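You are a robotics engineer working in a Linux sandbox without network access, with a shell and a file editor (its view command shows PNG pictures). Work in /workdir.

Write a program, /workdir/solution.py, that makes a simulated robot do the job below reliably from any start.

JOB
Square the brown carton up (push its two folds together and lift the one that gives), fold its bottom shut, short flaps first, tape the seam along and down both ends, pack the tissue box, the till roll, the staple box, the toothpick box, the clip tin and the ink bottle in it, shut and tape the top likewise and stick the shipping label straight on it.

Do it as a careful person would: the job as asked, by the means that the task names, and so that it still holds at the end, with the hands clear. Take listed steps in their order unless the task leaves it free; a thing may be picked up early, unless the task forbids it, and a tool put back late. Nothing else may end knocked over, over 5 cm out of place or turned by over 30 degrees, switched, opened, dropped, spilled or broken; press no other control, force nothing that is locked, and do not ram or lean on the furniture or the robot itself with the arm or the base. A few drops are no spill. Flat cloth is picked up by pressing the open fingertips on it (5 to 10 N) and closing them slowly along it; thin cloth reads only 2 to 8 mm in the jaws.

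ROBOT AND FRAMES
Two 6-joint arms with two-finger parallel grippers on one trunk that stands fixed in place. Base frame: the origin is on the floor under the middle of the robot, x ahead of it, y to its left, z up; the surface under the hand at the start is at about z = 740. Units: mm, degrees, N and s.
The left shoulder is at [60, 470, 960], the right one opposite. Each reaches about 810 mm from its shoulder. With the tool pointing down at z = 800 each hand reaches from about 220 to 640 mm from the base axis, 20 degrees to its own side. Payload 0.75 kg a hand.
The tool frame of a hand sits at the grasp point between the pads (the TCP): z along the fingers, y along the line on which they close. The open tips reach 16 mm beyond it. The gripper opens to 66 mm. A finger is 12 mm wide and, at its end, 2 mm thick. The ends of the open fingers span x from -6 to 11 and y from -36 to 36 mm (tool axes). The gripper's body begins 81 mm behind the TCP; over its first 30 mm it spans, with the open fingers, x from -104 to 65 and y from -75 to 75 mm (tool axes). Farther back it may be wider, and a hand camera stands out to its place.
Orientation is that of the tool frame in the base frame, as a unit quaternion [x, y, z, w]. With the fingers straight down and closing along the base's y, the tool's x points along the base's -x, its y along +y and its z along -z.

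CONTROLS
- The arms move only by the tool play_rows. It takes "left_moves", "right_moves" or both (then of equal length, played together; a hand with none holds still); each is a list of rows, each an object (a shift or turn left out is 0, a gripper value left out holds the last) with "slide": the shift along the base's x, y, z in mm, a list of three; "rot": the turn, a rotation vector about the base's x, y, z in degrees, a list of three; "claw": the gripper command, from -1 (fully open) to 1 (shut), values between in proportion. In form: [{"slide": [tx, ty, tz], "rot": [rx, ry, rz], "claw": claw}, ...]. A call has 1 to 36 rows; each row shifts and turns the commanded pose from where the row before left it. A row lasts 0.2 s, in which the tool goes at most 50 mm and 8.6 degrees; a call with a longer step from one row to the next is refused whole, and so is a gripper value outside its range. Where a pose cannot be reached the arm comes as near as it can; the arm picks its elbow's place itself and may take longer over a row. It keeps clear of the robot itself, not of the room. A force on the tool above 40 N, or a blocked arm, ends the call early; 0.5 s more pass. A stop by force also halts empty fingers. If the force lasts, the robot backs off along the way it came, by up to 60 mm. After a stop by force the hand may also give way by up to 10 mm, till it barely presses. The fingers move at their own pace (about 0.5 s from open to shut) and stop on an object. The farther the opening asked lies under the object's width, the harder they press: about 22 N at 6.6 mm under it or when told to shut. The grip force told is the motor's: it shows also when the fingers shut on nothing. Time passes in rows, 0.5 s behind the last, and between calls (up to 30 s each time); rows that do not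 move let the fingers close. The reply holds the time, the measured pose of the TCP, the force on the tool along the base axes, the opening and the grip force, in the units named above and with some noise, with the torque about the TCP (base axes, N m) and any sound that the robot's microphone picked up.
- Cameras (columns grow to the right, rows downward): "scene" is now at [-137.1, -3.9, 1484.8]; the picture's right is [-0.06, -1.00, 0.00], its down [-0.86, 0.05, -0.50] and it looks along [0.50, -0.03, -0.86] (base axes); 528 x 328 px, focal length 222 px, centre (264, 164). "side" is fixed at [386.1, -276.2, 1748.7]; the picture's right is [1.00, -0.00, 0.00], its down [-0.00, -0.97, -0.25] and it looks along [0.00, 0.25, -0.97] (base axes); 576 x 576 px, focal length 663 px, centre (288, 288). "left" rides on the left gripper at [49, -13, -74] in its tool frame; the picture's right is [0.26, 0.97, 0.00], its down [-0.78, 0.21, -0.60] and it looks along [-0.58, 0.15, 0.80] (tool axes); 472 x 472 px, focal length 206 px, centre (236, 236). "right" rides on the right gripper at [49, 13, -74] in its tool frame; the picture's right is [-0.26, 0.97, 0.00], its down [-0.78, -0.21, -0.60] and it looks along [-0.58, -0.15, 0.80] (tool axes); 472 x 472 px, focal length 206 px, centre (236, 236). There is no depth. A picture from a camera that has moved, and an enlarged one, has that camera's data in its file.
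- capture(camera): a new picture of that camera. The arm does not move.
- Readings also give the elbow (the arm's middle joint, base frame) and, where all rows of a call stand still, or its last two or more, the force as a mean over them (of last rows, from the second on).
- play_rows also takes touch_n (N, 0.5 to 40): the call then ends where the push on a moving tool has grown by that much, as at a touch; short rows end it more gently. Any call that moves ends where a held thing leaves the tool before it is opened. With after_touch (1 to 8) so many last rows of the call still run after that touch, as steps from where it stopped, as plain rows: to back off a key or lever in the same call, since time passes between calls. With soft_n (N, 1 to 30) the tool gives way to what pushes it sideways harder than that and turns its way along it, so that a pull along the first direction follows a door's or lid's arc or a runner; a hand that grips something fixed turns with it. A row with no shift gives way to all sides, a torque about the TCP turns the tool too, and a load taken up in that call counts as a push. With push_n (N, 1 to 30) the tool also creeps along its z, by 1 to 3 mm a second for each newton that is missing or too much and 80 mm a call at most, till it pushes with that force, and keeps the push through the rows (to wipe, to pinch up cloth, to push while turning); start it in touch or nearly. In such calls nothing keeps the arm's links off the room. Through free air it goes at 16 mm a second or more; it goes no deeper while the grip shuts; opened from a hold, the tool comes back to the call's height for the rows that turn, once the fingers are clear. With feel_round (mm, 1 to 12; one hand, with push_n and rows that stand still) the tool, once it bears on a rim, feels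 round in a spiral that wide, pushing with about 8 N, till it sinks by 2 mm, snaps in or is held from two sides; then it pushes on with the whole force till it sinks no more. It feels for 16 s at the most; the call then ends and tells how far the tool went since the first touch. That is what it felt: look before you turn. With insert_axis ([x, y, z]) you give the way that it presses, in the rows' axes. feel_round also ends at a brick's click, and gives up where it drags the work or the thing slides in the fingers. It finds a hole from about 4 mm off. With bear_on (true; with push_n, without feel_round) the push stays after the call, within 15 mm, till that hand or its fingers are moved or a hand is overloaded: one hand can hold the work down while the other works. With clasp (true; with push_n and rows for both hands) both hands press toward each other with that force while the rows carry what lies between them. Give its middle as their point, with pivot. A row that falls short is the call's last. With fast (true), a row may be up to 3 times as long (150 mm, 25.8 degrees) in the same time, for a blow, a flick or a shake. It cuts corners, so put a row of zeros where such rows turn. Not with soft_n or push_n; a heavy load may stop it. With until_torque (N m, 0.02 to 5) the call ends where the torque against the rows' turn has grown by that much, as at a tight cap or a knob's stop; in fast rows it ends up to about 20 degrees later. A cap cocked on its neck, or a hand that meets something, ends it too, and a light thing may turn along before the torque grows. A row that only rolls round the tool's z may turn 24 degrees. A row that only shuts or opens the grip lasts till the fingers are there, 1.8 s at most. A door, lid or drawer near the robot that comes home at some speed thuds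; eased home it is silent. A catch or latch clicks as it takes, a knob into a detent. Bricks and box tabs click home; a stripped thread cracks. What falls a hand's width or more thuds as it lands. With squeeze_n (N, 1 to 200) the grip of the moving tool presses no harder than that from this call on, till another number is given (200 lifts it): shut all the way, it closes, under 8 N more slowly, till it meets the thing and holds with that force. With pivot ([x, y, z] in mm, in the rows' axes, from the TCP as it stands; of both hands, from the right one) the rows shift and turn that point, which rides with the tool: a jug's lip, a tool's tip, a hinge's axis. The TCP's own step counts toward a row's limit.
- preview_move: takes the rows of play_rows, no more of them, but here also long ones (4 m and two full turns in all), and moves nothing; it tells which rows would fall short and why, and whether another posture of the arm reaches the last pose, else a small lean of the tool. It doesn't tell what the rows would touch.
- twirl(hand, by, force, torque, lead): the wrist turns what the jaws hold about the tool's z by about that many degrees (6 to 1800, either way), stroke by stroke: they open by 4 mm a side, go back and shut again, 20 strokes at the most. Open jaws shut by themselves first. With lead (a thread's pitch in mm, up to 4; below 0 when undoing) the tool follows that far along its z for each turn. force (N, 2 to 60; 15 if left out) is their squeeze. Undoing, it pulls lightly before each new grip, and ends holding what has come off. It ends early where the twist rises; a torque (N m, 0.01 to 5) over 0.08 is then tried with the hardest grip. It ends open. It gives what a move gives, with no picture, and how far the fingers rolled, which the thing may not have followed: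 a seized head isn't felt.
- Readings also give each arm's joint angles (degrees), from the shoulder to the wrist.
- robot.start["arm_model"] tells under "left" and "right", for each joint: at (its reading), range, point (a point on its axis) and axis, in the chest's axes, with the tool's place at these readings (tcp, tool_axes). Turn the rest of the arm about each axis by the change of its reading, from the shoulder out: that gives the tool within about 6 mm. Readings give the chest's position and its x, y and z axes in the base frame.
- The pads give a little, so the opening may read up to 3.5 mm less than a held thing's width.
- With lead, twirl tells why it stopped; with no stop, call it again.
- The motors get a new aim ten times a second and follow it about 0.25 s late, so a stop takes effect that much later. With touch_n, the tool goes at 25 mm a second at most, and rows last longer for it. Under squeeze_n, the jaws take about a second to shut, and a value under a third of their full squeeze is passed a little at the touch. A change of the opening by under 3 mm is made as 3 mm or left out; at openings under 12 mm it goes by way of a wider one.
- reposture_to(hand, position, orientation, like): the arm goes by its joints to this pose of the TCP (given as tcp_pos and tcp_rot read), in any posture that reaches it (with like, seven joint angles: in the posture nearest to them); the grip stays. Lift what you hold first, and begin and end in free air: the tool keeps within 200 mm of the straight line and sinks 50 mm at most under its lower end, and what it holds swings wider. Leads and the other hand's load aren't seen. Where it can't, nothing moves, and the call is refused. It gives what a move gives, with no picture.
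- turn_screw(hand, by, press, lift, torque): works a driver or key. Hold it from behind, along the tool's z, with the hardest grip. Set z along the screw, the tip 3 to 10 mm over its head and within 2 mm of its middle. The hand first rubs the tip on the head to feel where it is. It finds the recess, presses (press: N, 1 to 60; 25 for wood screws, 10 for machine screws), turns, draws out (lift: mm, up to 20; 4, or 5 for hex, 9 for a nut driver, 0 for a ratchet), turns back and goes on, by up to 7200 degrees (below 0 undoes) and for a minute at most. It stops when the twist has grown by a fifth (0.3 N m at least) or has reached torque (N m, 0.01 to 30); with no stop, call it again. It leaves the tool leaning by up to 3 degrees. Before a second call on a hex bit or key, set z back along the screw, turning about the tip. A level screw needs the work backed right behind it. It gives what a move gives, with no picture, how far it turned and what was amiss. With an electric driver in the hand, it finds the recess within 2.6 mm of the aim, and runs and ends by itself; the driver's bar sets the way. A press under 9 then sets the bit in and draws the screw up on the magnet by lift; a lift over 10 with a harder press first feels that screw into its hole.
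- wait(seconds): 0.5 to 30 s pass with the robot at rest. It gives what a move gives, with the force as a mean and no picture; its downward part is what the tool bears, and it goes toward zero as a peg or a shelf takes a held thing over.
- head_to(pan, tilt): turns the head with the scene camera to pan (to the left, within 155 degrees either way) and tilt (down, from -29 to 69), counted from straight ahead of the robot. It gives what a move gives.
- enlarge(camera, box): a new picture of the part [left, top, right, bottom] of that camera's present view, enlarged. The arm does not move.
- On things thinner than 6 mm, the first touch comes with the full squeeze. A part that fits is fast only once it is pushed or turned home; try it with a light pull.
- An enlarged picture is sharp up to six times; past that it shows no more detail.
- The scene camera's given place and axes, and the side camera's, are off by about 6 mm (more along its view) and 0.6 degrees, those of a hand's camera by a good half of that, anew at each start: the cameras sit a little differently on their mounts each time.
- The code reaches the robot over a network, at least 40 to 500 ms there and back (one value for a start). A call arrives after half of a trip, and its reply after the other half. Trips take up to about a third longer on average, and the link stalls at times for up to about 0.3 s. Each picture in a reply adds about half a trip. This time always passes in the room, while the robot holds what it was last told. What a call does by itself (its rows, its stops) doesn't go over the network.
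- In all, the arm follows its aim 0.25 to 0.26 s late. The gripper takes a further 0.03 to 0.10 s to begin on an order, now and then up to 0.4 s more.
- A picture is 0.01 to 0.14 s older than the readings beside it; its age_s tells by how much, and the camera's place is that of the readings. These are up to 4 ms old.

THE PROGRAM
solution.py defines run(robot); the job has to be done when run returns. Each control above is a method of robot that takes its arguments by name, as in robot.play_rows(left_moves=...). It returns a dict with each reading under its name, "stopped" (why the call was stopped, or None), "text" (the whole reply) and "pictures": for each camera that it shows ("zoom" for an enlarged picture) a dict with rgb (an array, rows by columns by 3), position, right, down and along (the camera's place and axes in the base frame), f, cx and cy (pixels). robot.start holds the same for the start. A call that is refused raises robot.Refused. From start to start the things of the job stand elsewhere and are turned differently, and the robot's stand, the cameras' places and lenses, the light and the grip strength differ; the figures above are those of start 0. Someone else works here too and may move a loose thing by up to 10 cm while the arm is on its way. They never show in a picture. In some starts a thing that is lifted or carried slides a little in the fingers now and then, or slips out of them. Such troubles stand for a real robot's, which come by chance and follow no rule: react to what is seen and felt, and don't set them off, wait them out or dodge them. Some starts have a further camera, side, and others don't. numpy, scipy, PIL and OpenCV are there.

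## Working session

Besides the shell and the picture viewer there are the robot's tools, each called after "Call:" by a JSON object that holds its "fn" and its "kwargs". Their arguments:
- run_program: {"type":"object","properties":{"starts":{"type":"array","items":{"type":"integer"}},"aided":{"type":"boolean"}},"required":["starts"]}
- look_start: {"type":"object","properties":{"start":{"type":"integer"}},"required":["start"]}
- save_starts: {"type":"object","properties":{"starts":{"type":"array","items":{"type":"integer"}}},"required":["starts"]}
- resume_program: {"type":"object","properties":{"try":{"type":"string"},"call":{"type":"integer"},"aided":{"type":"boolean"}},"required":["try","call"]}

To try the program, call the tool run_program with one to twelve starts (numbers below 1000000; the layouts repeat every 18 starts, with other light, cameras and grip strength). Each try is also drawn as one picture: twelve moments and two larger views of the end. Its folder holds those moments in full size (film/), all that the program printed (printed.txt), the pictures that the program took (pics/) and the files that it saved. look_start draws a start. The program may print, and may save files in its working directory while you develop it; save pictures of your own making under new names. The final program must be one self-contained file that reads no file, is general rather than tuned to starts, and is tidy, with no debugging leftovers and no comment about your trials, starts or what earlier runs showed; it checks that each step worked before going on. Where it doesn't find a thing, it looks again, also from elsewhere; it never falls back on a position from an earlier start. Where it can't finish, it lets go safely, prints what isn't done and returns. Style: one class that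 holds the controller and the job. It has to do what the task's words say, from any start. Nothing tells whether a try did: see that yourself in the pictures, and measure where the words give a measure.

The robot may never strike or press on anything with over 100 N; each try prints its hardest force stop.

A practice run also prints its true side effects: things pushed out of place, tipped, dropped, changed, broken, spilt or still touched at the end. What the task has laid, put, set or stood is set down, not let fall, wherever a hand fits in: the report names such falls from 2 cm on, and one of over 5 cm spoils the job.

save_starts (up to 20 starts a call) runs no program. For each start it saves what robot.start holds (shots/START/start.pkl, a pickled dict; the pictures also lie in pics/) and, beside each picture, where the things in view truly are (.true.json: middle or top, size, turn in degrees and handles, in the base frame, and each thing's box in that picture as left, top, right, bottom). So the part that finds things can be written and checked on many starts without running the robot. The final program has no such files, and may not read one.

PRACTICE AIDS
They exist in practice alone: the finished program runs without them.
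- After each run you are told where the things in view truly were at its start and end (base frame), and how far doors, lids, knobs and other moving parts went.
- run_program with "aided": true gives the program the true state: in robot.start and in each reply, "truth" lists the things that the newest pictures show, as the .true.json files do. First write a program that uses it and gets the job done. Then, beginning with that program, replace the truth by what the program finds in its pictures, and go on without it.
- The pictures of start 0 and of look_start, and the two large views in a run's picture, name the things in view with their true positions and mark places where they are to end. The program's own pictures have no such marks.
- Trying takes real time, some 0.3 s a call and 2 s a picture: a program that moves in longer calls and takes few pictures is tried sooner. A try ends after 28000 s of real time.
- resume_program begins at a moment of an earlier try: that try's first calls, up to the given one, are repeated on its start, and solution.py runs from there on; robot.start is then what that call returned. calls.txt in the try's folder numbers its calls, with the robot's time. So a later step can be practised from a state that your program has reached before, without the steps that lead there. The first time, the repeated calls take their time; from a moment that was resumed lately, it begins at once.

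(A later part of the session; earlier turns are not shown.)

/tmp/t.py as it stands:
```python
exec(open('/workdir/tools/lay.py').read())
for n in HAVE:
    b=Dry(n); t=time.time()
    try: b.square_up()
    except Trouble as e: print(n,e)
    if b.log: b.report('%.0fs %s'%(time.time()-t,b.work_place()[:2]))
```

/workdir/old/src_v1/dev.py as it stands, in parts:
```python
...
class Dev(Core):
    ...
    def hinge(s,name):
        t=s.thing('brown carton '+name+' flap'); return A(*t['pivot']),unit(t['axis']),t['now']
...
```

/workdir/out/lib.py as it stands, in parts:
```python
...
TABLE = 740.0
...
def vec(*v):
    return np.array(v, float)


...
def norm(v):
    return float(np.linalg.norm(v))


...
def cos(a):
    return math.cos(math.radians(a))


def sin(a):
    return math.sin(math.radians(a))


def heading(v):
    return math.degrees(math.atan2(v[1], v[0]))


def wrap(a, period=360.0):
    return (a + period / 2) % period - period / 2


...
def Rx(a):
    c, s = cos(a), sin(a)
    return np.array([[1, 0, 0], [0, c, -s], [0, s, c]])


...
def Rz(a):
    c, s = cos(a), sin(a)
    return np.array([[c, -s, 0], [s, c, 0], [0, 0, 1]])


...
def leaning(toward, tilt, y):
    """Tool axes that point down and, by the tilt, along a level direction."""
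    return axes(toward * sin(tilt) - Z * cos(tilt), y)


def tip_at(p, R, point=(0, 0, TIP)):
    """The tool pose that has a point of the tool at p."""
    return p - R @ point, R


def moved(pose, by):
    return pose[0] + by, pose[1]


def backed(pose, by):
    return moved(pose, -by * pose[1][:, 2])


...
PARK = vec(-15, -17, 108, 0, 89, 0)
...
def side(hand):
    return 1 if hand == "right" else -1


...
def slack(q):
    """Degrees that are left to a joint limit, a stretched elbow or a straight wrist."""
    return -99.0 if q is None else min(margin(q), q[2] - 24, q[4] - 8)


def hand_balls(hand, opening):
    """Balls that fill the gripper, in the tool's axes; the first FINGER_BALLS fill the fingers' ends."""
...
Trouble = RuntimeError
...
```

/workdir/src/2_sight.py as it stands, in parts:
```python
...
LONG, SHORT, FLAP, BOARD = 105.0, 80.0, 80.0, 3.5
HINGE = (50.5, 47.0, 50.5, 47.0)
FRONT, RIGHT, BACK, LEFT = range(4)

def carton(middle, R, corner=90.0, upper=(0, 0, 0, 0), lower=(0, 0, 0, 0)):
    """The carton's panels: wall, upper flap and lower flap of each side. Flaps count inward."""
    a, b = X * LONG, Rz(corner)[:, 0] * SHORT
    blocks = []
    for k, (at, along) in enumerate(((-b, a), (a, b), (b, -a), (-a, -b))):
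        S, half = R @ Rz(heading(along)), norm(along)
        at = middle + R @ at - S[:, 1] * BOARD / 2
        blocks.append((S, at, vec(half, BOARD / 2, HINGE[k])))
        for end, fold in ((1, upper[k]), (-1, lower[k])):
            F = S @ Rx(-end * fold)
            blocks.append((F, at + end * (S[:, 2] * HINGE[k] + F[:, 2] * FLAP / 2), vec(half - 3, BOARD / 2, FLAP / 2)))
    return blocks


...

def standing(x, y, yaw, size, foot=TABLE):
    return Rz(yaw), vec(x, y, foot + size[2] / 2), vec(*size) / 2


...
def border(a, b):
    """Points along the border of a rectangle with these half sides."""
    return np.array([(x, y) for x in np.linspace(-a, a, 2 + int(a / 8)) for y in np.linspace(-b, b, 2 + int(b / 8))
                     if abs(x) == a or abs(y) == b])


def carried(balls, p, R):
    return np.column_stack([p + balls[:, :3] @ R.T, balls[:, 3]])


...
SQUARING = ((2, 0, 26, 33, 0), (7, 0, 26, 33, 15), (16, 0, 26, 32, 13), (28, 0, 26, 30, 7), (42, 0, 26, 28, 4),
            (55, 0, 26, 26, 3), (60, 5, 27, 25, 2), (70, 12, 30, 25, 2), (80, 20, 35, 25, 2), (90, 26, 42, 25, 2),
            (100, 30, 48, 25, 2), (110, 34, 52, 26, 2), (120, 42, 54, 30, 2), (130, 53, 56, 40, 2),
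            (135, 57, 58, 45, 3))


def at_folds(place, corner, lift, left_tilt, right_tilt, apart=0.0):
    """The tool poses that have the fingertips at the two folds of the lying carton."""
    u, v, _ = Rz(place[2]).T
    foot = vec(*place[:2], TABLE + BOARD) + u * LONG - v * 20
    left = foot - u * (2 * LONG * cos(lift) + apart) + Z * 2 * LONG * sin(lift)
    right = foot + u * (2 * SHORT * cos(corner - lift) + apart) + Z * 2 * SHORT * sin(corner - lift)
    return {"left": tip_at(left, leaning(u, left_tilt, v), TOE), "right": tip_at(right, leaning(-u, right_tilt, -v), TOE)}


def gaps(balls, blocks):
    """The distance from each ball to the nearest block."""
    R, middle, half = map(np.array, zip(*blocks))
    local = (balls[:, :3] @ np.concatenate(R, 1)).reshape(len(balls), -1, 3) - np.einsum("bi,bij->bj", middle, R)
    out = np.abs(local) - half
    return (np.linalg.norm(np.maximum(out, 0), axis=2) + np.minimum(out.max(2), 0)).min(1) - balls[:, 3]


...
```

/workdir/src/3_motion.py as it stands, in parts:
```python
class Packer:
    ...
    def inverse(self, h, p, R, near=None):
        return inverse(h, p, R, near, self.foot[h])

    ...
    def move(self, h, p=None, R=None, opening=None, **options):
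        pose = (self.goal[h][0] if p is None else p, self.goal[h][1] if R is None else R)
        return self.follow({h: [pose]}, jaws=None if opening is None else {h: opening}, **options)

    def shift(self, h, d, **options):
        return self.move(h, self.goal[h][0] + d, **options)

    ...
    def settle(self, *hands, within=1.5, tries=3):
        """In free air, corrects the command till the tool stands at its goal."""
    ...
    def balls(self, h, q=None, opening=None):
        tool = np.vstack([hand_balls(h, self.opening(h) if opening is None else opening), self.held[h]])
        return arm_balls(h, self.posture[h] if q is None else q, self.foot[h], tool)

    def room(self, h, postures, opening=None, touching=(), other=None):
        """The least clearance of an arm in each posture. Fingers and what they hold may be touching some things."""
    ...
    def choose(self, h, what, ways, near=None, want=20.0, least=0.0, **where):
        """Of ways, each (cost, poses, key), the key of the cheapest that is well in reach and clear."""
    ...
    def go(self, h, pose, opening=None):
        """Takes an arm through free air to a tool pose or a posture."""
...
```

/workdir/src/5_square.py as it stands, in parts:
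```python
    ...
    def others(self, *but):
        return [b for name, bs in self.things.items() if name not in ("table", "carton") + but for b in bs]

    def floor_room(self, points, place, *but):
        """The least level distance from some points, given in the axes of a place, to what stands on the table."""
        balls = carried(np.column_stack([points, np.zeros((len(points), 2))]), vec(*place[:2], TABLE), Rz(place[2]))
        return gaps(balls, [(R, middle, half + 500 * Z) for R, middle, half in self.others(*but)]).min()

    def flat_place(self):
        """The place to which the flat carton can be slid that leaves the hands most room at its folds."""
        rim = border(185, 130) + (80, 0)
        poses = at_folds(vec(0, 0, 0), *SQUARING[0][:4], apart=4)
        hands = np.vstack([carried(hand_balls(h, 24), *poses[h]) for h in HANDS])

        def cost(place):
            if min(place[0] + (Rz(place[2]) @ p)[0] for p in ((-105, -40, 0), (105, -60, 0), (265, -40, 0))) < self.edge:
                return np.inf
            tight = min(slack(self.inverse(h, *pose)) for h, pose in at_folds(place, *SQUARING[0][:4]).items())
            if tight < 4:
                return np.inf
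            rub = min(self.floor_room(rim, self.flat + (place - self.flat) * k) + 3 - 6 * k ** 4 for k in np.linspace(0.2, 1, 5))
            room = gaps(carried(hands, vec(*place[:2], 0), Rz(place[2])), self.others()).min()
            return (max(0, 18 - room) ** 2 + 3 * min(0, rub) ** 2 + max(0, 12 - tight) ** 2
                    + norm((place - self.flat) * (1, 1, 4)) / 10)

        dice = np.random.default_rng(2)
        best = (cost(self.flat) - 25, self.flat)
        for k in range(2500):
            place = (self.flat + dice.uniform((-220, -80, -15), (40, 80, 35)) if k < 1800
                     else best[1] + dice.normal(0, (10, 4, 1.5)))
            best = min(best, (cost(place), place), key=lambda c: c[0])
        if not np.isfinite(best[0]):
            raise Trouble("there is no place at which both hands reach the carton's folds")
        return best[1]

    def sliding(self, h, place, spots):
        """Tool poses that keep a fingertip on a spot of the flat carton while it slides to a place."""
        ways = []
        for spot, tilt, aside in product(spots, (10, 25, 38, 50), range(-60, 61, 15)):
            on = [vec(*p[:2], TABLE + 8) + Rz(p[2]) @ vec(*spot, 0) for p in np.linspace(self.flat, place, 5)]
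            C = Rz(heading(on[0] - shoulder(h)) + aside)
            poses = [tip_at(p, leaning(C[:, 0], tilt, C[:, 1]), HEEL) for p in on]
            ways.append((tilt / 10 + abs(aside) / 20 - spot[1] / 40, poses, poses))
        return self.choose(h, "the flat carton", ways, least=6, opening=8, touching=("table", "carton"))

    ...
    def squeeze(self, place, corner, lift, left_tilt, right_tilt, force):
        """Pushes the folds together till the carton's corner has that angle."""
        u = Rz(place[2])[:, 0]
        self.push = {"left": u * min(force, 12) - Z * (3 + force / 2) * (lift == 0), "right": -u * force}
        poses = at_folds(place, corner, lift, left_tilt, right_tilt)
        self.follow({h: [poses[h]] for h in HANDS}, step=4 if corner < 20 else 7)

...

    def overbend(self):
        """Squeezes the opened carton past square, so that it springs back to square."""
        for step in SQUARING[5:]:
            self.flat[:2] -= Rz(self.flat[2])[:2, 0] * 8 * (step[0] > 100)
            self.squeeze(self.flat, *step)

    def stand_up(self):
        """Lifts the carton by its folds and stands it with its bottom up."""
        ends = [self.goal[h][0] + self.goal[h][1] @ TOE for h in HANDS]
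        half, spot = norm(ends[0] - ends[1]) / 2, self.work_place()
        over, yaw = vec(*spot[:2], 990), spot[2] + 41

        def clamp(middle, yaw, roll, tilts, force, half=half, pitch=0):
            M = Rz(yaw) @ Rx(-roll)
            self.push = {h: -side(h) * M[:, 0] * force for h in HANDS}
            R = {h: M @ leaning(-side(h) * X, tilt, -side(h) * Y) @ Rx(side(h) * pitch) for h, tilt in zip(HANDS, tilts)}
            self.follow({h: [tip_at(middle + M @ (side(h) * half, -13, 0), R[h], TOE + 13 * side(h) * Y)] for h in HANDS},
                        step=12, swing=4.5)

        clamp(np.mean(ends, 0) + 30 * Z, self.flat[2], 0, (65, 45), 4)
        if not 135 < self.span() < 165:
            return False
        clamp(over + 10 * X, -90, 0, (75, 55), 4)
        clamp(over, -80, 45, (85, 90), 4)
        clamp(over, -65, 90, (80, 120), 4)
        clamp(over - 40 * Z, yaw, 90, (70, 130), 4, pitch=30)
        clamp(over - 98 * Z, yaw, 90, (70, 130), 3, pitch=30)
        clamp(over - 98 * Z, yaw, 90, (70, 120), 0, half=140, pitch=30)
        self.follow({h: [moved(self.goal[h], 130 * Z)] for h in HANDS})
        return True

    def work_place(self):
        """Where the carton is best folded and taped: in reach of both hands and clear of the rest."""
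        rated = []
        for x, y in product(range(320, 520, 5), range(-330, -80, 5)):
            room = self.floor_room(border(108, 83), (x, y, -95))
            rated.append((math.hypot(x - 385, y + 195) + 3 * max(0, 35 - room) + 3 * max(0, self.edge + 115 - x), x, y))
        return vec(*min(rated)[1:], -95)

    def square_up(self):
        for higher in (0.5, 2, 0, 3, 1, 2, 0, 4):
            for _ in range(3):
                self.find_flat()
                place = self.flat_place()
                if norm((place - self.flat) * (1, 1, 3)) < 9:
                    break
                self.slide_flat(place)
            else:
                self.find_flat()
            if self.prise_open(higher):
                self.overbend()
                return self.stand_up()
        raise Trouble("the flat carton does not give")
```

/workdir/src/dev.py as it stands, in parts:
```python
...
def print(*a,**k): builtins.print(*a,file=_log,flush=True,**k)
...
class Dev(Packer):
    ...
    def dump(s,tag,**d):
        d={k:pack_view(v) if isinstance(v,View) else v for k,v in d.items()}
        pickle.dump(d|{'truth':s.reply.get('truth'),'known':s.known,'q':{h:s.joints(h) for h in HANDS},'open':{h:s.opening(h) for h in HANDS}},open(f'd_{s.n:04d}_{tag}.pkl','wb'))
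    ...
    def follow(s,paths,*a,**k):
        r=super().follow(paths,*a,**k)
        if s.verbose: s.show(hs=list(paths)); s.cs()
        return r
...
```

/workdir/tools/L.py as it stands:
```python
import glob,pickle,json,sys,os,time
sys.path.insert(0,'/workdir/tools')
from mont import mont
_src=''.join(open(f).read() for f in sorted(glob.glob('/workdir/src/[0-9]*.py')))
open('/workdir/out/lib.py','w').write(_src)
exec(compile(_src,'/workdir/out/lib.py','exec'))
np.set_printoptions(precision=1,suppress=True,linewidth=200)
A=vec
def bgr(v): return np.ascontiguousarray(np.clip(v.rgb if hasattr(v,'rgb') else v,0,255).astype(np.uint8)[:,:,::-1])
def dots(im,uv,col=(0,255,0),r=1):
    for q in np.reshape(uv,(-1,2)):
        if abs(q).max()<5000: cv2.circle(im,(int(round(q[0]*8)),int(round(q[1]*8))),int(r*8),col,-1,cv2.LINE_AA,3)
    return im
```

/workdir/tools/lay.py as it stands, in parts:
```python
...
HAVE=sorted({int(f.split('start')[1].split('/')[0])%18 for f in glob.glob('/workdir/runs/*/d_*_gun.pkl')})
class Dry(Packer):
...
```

View /workdir/out/m.png

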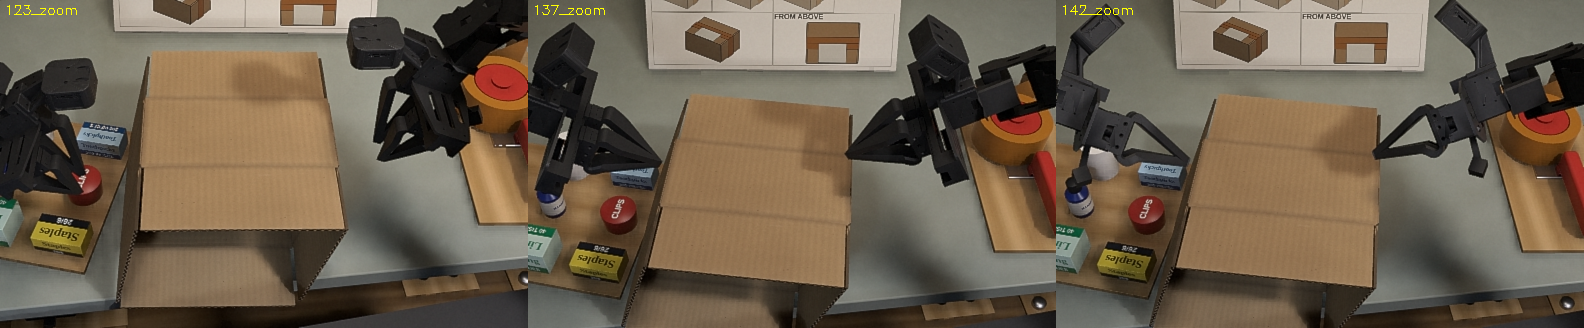

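```bash
cd /workdir
python3 - <<'E'
s=open('/workdir/src/5_square.py').read()
a=s.index('    def overbend'); b=s.index('    def work_place')
s=s[:a]+'''    def overbend(self):
        """Squeezes the opened carton past square and lets it spring back."""
        u = Rz(self.flat[2])[:, 0]
        for step in SQUARING[5:]:
            self.flat[:2] -= u[:2] * 6 * (step[0] > 100)
            self.squeeze(self.flat, *step)
        for step in EASING:
            self.flat[:2] += u[:2] * 9
            self.squeeze(self.flat, *step)
        self.follow({"left": [moved(self.goal["left"], 10 * Z - 14 * u)], "right": [moved(self.goal["right"], 60 * u)]}, step=7)
        self.shift("left", 110 * Z - 30 * u)
        self.box = lying(*self.flat, 78)

    def stand_up(self):
        """Takes the lying carton by a bottom flap and stands it with its bottom up."""
        box, spot, ways = self.box, self.work_place(), []
        yaw = heading(box.R[:, 0])
        for spin in (0, 180, -180):
            way = [(box.middle, box.R)]
            for roll, lift, part in ((20, 0, 0), (40, 0, 0), (60, 10, 0), (80, 50, 0.1), (90, 70, 0.4), (90, 70, 0.7), (90, 70, 1), (90, 2, 1)):
                middle = box.middle[:2] + (spot[:2] - box.middle[:2]) * max(part, roll / 200)
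                way.append((vec(*middle, TABLE + 83 * cos(roll) + 130.5 * sin(roll) + lift),
                            Rz(yaw + (wrap(spot[2] - yaw) + spin) * part) @ Rx(90 - roll)))
            for k, slant, flip in product((RIGHT, LEFT), range(15, 50, 5), (1, -1)):
                p, R = pinching(box, k, 0, 52, slant * (k - 2), flip)
                poses = [(m + M @ box.R.T @ (p - box.middle), M @ box.R.T @ R) for m, M in way]
                poses = [backed(poses[0], 65)] + poses + [backed(poses[-1], 45)]
                ways.append((abs(spin) / 20, poses, poses))
        poses = self.choose("right", "a flap of the lying carton", ways, opening=40, touching=("carton",))
        self.go("right", poses[0], 40)
        self.settle("right", within=3)
        self.move("right", *poses[1], step=12)
        if self.grip("right", 0) > 0.8:
            self.follow({"right": poses[2:-1]}, step=15)
        self.grip("right", 30)
        self.move("right", *poses[-1], step=15)
        self.box = upright(*spot)

'''+s[b:]
s=s.replace("                self.overbend()\n","                self.overbend()\n                self.find_box()\n")
open('/workdir/src/5_square.py','w').write(s)
s=open('/workdir/src/2_sight.py').read()
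s=s.replace('''            (135, 57, 58, 45, 3))
''','''            (135, 57, 58, 45, 2))
EASING = ((130, 53, 56, 40, 1), (120, 42, 54, 30, 1), (110, 32, 52, 25, 0.7), (100, 20, 48, 25, 0.7),
          (92, 8, 44, 25, 0.5), (85, 3, 42, 25, 0))
''')
a=s.index('def carton('); b=s.index('def standing(')
s=s[:a]+'''Box = namedtuple("Box", "middle R corner upper lower", defaults=(90.0, (0, 0, 0, 0), (0, 0, 0, 0)))


def panels(box):
    """The carton's blocks: wall, upper flap and lower flap of each side. Flaps count inward."""
    a, b = X * LONG, Rz(box.corner)[:, 0] * SHORT
    blocks = []
    for k, (at, along) in enumerate(((-b, a), (a, b), (b, -a), (-a, -b))):
        S, half = box.R @ Rz(heading(along)), norm(along)
        at = box.middle + box.R @ at - S[:, 1] * BOARD / 2
        blocks.append((S, at, vec(half, BOARD / 2, HINGE[k])))
        for end, fold in ((1, box.upper[k]), (-1, box.lower[k])):
            F = S @ Rx(-end * fold)
            blocks.append((F, at + end * (S[:, 2] * HINGE[k] + F[:, 2] * FLAP / 2), vec(half - 3, BOARD / 2, FLAP / 2)))
    return blocks


def lying(x, y, yaw, corner=2.0):
    """The carton lying on its front wall, whose middle is at x, y."""
    R = Rz(yaw) @ Rx(90)
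    return Box(vec(x, y, TABLE + BOARD) + R @ Rz(corner)[:, 0] * SHORT, R, corner)


def upright(x, y, yaw, corner=90.0):
    return Box(vec(x, y, TABLE + HINGE[FRONT] + FLAP), Rz(yaw), corner)


def flat_carton(*place):
    return panels(lying(*place))


def on_flap(box, k, along, out, fold=None):
    """A point in an upper flap at some fold, and the flap's axes: along the hinge, inward, outward."""
    F, middle, _ = panels(box if fold is None else box._replace(upper=(fold,) * 4))[3 * k + 1]
    return middle + F @ (along, 0, out - FLAP / 2), F


def pinching(box, k, along, out, slant, flip, fold=None):
    """The tool pose that has an upper flap between the fingertips; the tool slants along the hinge."""
    p, F = on_flap(box, k, along, out, fold)
    return tip_at(p, F @ leaning(X, slant, flip * Y))


'''+s[b:]
open('/workdir/src/2_sight.py','w').write(s)
s=open('/workdir/tools/lay.py').read()
s+='''    def find_box(s): s.things['carton']=panels(s.box)
    def grip(s,h,o,**k): super().grip(h,o); return max(o,2)
'''
open('/workdir/tools/lay.py','w').write(s)
E
python3 /tmp/t.py | cut -c1-210
```

```text
0 5s [ 385. -195.] | l sl 18@180/261 [ 41 52 76 56 47 -103] q2max 106 cl -2 clip ti | r sl 2@250/261 [ 15 24 69 27 124 40] q2max 149 cl 5 gun arms 22@48  slide[-17. -13.  -4.]
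1 5s [ 385. -195.] | l sl 14@43/279 [ 51 56 65 -28 25 40] q2max 106 cl 9 toothpi | r sl 2@269/279 [ 15 24 69 27 124 40] q2max 151 cl 3 trunk arms 49@43  slide[-111.  -46.   12.]
3 the right hand finds no way to a flap of the lying carton
3 5s [ 385. -150.] | l sl 20@97/212 [ 50 34 113 54 20 -90] q2max 123 cl -4 toothpi | r sl 17@97/212 [ 11 26 142 82 33 -158] q2max 143 cl 1 gun arms 40@60  slide[-138.    1.   -0.]
4 the right hand finds no way to a flap of the lying carton
4 3s [ 435. -195.] | l sl 17@43/214 [ 50 53 71 -31 22 44] q2max 106 cl 11 staple | r sl 18@43/214 [34 52 65 0 53 0] q2max 126 cl 10 tape gu arms 69@64  slide[-139.  -49.   -8.]
5 the right hand finds no way to a flap of the lying carton
5 5s [ 385. -195.] | l sl 12@91/206 [ 53 58 62 16 38 -33] q2max 106 cl 14 tissue | r sl 20@91/206 [ -9 50 81 33 67 -132] q2max 108 cl 8 gun arms 88@59  slide[-23.  19.  16.]
7 the right hand finds no way to a flap of the lying carton
7 5s [ 405. -195.] | l sl 11@38/205 [ 49 59 55 24 53 -64] q2max 105 cl 10 staple | r sl 31@38/205 [30 39 91 0 40 0] q2max 119 cl 5 tape gu arms 85@60  slide[-114.   27.   16.]
9 the right hand finds no way to a flap of the lying carton
9 5s [ 385. -195.] | l sl 13@180/195 [ 48 43 96 88 13 -103] q2max 106 cl 21 label f | r sl 14@81/195 [ 4 56 68 33 71 -124] q2max 108 cl 9 gun arms 52@48  slide[14. 11.  4.]
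11 the right hand finds no way to a flap of the lying carton
11 5s [ 385. -195.] | l sl 5@45/222 [ 54 65 53 -49 20 59] q2max 106 cl 12 label f | r sl 27@67/222 [ 37 26 117 -3 27 11] q2max 119 cl 8 gun arms 74@44  slide[-156.  -10.   21.]
13 the right hand finds no way to a flap of the lying carton
13 7s [ 385. -195.] | l sl 12@99/214 [ 56 58 60 22 42 -47] q2max 108 cl 16 label f | r sl 24@65/214 [ 29 24 123 -1 24 4] q2max 128 cl 19 tape gu arms 99@70  slide[-72.   4.   0.] slide[-51.   2.   9.]
16 the right hand finds no way to a flap of the lying carton
16 6s [ 415. -195.] | l sl 4@69/240 [ 52 66 51 59 48 -92] q2max 108 cl 7 label f | r sl 22@125/240 [ -25 30 129 44 45 -153] q2max 133 cl 5 tape gu arms 92@85  slide[-94. -18.   0.] slide[-79.  -8.  18.]
```

```bash
cd /workdir && cat > /tmp/t3.py <<'E'
exec(open('/workdir/tools/lay.py').read())
import copy
S={}
for n in HAVE:
    b=Dry(n); b.stand_up=lambda:0; b.square_up(); del b.stand_up; b.log=[]; b.robot=None; b.last={}; S[n]=b.__dict__
    o=f'{n:2d} {b.flat}'
    for k in (RIGHT,LEFT):
        o+=' |'
        for sl in (20,30,40,50):
            best=(-99,)
            for fl in(1,-1):
                pose=pinching(b.box,k,0,52,sl*(k-2),fl); qs=[b.inverse('right',*p) for p in(pose,backed(pose,60))]
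                s=min(map(slack,qs))
                if s>0: best=max(best,(b.room('right',qs,40,('carton',),PARK).min(),s,qs[1][2],fl))
            o+=' '+'/'.join('%.0f'%x for x in best)
    print(o)
pickle.dump(S,open('out/S.pkl','wb'))
E
python3 /tmp/t3.py
```

```text
 0 [ 396.8 -113.9 -105.6] | -35/0/127/1 -18/5/132/1 -0/12/135/1 -1/36/137/-1 | -16/15/72/-1 12/21/78/-1 21/26/82/-1 6/30/84/-1
 1 [ 369.9 -150.   -98.8] | -73/33/143/-1 -50/30/147/-1 -2/3/150/1 -1/27/151/-1 | -22/22/96/-1 -18/27/100/-1 1/34/103/-1 6/40/105/-1
 3 [323.4 -55.9 -90.2] | -73/39/134/-1 -18/2/138/1 -8/10/140/1 -1/32/141/-1 | -36/18/81/-1 -18/24/86/-1 -7/29/89/-1 -0/33/91/1
 4 [ 379.9 -138.7  -86. ] | -22/9/158/1 -50/17/161/-1 -23/16/162/-1 -1/19/159/-1 | -36/14/113/-1 -18/20/116/-1 1/29/117/-1 6/31/117/-1
 5 [ 472.5 -187.4  -75.2] | 30/0/168/1 -99 7/3/160/1 -1/2/151/1 | -57/38/139/1 13/3/139/-1 21/14/137/-1 6/11/133/-1
 7 [ 392.5 -134.   -82.3] | -17/13/162/1 -50/14/164/-1 -23/15/163/-1 -1/16/159/-1 | -30/12/118/-1 -18/18/120/-1 1/28/121/-1 6/27/120/-1
 9 [471.  -87.4 -68. ] | 30/6/156/1 19/2/154/1 -99 -99 | -15/4/127/-1 12/12/127/-1 21/20/124/-1 6/11/119/-1
11 [ 365.2 -172.9  -76.7] | -17/4/174/1 -15/0/178/1 0/3/175/1 -1/3/168/-1 | -36/0/134/-1 -18/7/136/-1 1/17/136/-1 6/23/135/-1
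13 [ 386.4 -223.8  -90. ] | -24/9/169/1 -18/5/173/1 -0/4/174/1 -1/9/169/-1 | -24/4/127/-1 -18/10/130/-1 1/19/132/-1 6/28/131/-1
16 [ 364.9 -233.8  -91. ] | -37/10/168/1 -18/5/173/1 -0/3/175/1 -1/6/172/-1 | -36/3/128/-1 -18/9/131/-1 1/17/133/-1 6/30/133/-1
```

```bash
cd /workdir && python3 - <<'E'
s=open('/workdir/src/5_square.py').read()
a=s.index('    def flat_place'); b=s.index('    def sliding')
s=s[:a]+'''    def lying_place(self, step, least, most, ahead=0):
        """The place, within some shifts of the lying carton, at which the hands fit best for a step of squaring up."""
        reach = LONG + 2 * SHORT * cos(step[0])
        rim = border((LONG + reach) / 2, 130) + ((reach - LONG) / 2, 0)
        hands = np.vstack([carried(hand_balls(h, 24), *pose) for h, pose in at_folds(np.zeros(3), *step[:4], 4).items()])

        def cost(place):
            nearest = min(place[0] + Rz(place[2])[0, :2] @ p for p in ((-LONG, -40), (LONG, -60), (reach, -40)))
            tight = min(slack(self.inverse(h, *pose)) for h, pose in at_folds(place, *step[:4]).items())
            if nearest < self.edge or tight < 4:
                return np.inf
            rub = min(self.floor_room(rim, self.flat + (place - self.flat) * k) + 3 - (6 + step[0] / 6) * k ** 4
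                      for k in np.linspace(0.2, 1, 5))
            room = gaps(carried(hands, vec(*place[:2], 0), Rz(place[2])), self.others()).min()
            return (max(0, 18 + step[0] / 6 - room) ** 2 + 3 * min(0, rub) ** 2 + max(0, 12 - tight) ** 2
                    + norm((place - self.flat) * (1, 1, 4)) / 10 + (max(0, ahead - place[0]) / 2) ** 2)

        dice = np.random.default_rng(2)
        best = (cost(self.flat) - 25, self.flat)
        for k in range(2500):
            shift = dice.uniform(least, most) if k < 1800 else best[1] - self.flat + dice.normal(0, (10, 4, 1.5))
            place = self.flat + np.clip(shift, least, most)
            best = min(best, (cost(place), place), key=lambda c: c[0])
        if not np.isfinite(best[0]):
            raise Trouble("there is no place at which both hands reach the carton's folds")
        return best[1]

'''+s[b:]
s=s.replace("self.flat_place()","self.lying_place(SQUARING[0], (-220, -80, -15), (40, 80, 35))")
s=s.replace('''        u = Rz(self.flat[2])[:, 0]
        for step in SQUARING[5:]:
            self.flat[:2] -= u[:2] * 6 * (step[0] > 100)
            self.squeeze(self.flat, *step)
        for step in EASING:
            self.flat[:2] += u[:2] * 9
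            self.squeeze(self.flat, *step)
''','''        u, end = Rz(self.flat[2])[:, 0], self.lying_place(EASING[-1], (-30, -80, 0), (80, 0, 0), ahead=400)
        for step in SQUARING[5:]:
            self.flat = self.flat - u * 6 * (step[0] > 100)
            self.squeeze(self.flat, *step)
        for step, place in zip(EASING, np.linspace(self.flat, end, len(EASING))):
            self.squeeze(place, *step)
''').replace("lying(*self.flat, 78)","lying(*end, 78)")
s=s.replace("((20, 0, 0), (40, 0, 0), (60, 10, 0), (80, 50, 0.1), (90, 70, 0.4), (90, 70, 0.7), (90, 70, 1), (90, 2, 1))","STANDING")
s=s.replace("for spin in (0, 180, -180)","for spin in (-180,)").replace("product((RIGHT, LEFT), range(15, 50, 5)","product((LEFT,), range(30, 50, 3)")
open('/workdir/src/5_square.py','w').write(s)
s=open('/workdir/src/2_sight.py').read()
s=s.replace('''(85, 3, 42, 25, 0))
''','''(85, 3, 42, 25, 0))
# Standing it up: how far it is rolled, how high it is lifted, and the part of its way that it has gone.
STANDING = ((20, 0, 0), (40, 0, 0), (58, 10, 0), (66, 55, 0.15), (78, 80, 0.35), (90, 75, 0.6), (90, 70, 0.8),
            (90, 70, 1), (90, 2, 1))
''')
open('/workdir/src/2_sight.py','w').write(s)
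E
python3 /tmp/t.py | cut -c1-170
```

```text
0 9s [ 385. -195.] | l sl 6@183/288 [ 43 64 51 48 54 -88] q2max 106 cl 3 clip ti | r sl 5@252/288 [ 36 43 29 25 103 -86] q2max 149 cl 3 trunk arms 22@48  slide[-17. -13. 
1 9s [ 385. -195.] | l sl 13@202/306 [ 48 57 66 53 41 -87] q2max 106 cl 9 toothpi | r sl 14@100/306 [ -10 25 144 73 35 -161] q2max 145 cl 0 trunk arms 24@261  slide[-111.
3 the right hand finds no way to a flap of the lying carton
3 8s [ 385. -150.] | l sl 20@97/215 [ 50 34 114 55 20 -90] q2max 121 cl -2 toothpi | r sl 17@97/215 [ 11 26 143 82 33 -158] q2max 144 cl 1 gun arms 40@62  slide[-141.    
4 the right hand finds no way to a flap of the lying carton
4 6s [ 435. -195.] | l sl 17@43/221 [ 50 53 71 -31 22 44] q2max 106 cl 12 staple | r sl 18@43/221 [34 52 65 0 53 0] q2max 127 cl 10 tape gu arms 69@67  slide[-140.  -48. 
5 the right hand finds no way to a flap of the lying carton
5 8s [ 385. -195.] | l sl 12@193/208 [ 56 58 63 36 22 -48] q2max 106 cl 14 tissue | r sl 21@91/208 [ -9 49 82 33 67 -132] q2max 108 cl 8 gun arms 88@59  slide[-24.  20.  
7 the right hand finds no way to a flap of the lying carton
7 8s [ 405. -195.] | l sl 11@38/209 [ 49 59 55 24 53 -64] q2max 105 cl 17 staple | r sl 31@38/209 [30 39 91 0 40 0] q2max 113 cl 5 tape gu arms 84@60  slide[-110.   22.  
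9 the right hand finds no way to a flap of the lying carton
9 7s [ 385. -195.] | l sl 15@137/199 [ 48 31 101 73 15 -87] q2max 106 cl 21 goods b | r sl 12@193/199 [ 9 53 36 24 96 -102] q2max 108 cl 9 gun arms 52@47  slide[13. 10.  
11 8s [ 385. -195.] | l sl 5@45/321 [ 54 65 53 -49 20 59] q2max 106 cl 12 label f | r sl 8@281/321 [ 37 41 32 26 112 -108] q2max 140 cl 0 trunk arms 22@274  slide[-156.  
13 the right hand finds no way to a flap of the lying carton
13 9s [ 385. -195.] | l sl 8@200/215 [ 56 62 55 43 34 -64] q2max 108 cl 16 label f | r sl 24@65/215 [ 29 24 123 -1 24 4] q2max 128 cl 20 tape gu arms 99@70  slide[-73.   
16 the right hand finds no way to a flap of the lying carton
16 7s [ 415. -195.] | l sl 2@66/236 [ 55 68 41 38 53 -72] q2max 108 cl 16 label f | r sl 23@119/236 [ -24 30 127 43 46 -152] q2max 132 cl 5 tape gu arms 72@83  slide[-93.
```

```bash
cd /workdir && python3 - <<'E'
s=open('/workdir/src/2_sight.py').read()
a=s.index('# Standing it up'); b=s.index('\n\ndef at_folds')
s=s[:a]+'''# Standing it up: how far it is rolled and turned, and the part of its way that it has gone.
STANDING = ((0, 0, 0), (15, 0, 0.2), (30, 10, 0.5), (45, 25, 0.8), (60, 50, 1), (72, 80, 1), (82, 110, 1), (90, 145, 1),
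            (90, 180, 1))
'''+s[b:]
open('/workdir/src/2_sight.py','w').write(s)
s=open('/workdir/src/5_square.py').read()
a=s.index('        box, spot, ways = self.box'); b=s.index('        poses = self.choose("right", "a flap of the lying')
s=s[:a]+'''        box, spot, ways = self.box, self.work_place(), []
        yaw = heading(box.R[:, 0])
        way = [(vec(*box.middle[:2] + (spot[:2] - box.middle[:2]) * part, TABLE + 82 * cos(roll) + 134 * sin(roll)),
                Rz(yaw + wrap(spot[2] - yaw) * part - spin) @ Rx(90 - roll)) for roll, spin, part in STANDING]
        for along, slant, flip in product((0, -15), range(36, 52, 3), (1, -1)):
            p, R = pinching(box, LEFT, along, 48, slant, flip)
            poses = [(m + M @ box.R.T @ (p - box.middle), M @ box.R.T @ R) for m, M in way]
            poses = [backed(poses[0], 60)] + poses + [backed(poses[-1], 60)]
            ways.append((0, poses, poses))
'''+s[b:]
open('/workdir/src/5_square.py','w').write(s)
E
python3 /tmp/t.py | cut -c1-170
```

```text
0 9s [ 385. -195.] | l sl 6@183/276 [ 43 64 51 48 54 -88] q2max 106 cl 3 clip ti | r sl 9@80/276 [ 2 25 148 95 31 -166] q2max 149 cl 5 trunk arms 22@48  slide[-17. -13.  
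1 the right hand finds no way to a flap of the lying carton
1 8s [ 385. -195.] | l sl 13@202/217 [ 48 57 66 53 41 -87] q2max 106 cl 9 toothpi | r sl 14@100/217 [ -10 25 144 73 35 -161] q2max 145 cl 10 tape gu arms 49@43  slide[-11
3 8s [ 385. -150.] | l sl 20@97/296 [ 50 34 114 55 20 -90] q2max 121 cl -2 toothpi | r sl 17@97/296 [ 11 26 143 82 33 -158] q2max 144 cl 1 gun arms 13@256  slide[-141.   
4 the right hand finds no way to a flap of the lying carton
4 6s [ 435. -195.] | l sl 17@43/221 [ 50 53 71 -31 22 44] q2max 106 cl 12 staple | r sl 18@43/221 [34 52 65 0 53 0] q2max 127 cl 10 tape gu arms 69@67  slide[-140.  -48. 
5 the right hand finds no way to a flap of the lying carton
5 8s [ 385. -195.] | l sl 12@193/208 [ 56 58 63 36 22 -48] q2max 106 cl 14 tissue | r sl 21@91/208 [ -9 49 82 33 67 -132] q2max 108 cl 8 gun arms 88@59  slide[-24.  20.  
7 the right hand finds no way to a flap of the lying carton
7 8s [ 405. -195.] | l sl 11@38/209 [ 49 59 55 24 53 -64] q2max 105 cl 17 staple | r sl 31@38/209 [30 39 91 0 40 0] q2max 113 cl 5 tape gu arms 84@60  slide[-110.   22.  
9 7s [ 385. -195.] | l sl 15@137/284 [ 48 31 101 73 15 -87] q2max 106 cl 21 goods b | r sl 12@193/284 [ 9 53 36 24 96 -102] q2max 132 cl 9 gun arms 44@247  slide[13. 10. 
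11 the right hand finds no way to a flap of the lying carton
11 7s [ 385. -195.] | l sl 5@45/226 [ 54 65 53 -49 20 59] q2max 106 cl 12 label f | r sl 27@67/226 [ 37 26 117 -3 27 11] q2max 119 cl 8 gun arms 74@44  slide[-156.   -9. 
13 the right hand finds no way to a flap of the lying carton
13 9s [ 385. -195.] | l sl 8@200/215 [ 56 62 55 43 34 -64] q2max 108 cl 16 label f | r sl 24@65/215 [ 29 24 123 -1 24 4] q2max 128 cl 20 tape gu arms 99@70  slide[-73.   
16 the right hand finds no way to a flap of the lying carton
16 8s [ 415. -195.] | l sl 2@66/236 [ 55 68 41 38 53 -72] q2max 108 cl 16 label f | r sl 23@119/236 [ -24 30 127 43 46 -152] q2max 132 cl 5 tape gu arms 72@83  slide[-93.
```

```bash
cd /workdir && cat >> tools/lay.py <<'E'
    def choose(s,h,what,ways,near=None,want=20.,least=0.,**where):
        ways=list(ways)
        try: return super().choose(h,what,ways,near,want,least,**where)
        except Trouble:
            res=[]
            for i,(c,poses,key) in enumerate(ways):
                qs=[near]
                for p in poses: qs.append(s.inverse(h,*p,qs[-1]))
                sl=[slack(q) for q in qs[1:]]; res.append((sum(min(x,3) for x in sl),i,sl,qs[1:]))
            res=sorted(res,key=lambda r:-r[0])[:30]
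            if min(res[0][2])>=2:
                rm,r=max(((s.room(h,r[3],**where),r) for r in res if min(r[2])>=2),key=lambda c:c[0].min()); B=s.balls(h,r[3][rm.argmin()],where.get('opening'))
                print('   way',r[1],'room',rm.astype(int),sorted((int(gaps(B,bs).min()),nm) for nm,bs in s.things.items())[:3])
            else: r=res[0]; print('   way',r[1],'slack',np.array(r[2]).astype(int),r[3][int(np.argmin(r[2]))])
            raise
E
sed -i 's/        self.shift("left", 110 \* Z - 30 \* u)/        self.shift("left", 110 * Z - 30 * u)\n        self.things["carton"] = panels(lying(*end, 78))\n        self.park(*HANDS)/' src/5_square.py; python3 /tmp/t.py | cut -c1-170 | grep -A1 way
```

```text
   way 56 room [ 1 18 41 41 14] [(1, 'carton'), (1, 'label feeder'), (9, 'table')]
13 9s [ 385. -195.] | l sl 8@200/339 [ 56 62 55 43 34 -64] q2max 108 cl 16 label f | r sl 19@326/339 [ 28 -11 129 -11 19 14] q2max 136 cl 7 trunk arms 99@70  slide[-73.  
   way 49 room [-2  5 19 35 -5] [(-5, 'trunk'), (9, 'table'), (84, 'label feeder')]
16 7s [ 415. -195.] | l sl 2@66/361 [ 55 68 41 38 53 -72] q2max 108 cl 16 label f | r sl 18@349/361 [ 28 -8 127 -23 18 29] q2max 137 cl 5 tape gu arms 72@83  slide[-93. -
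```

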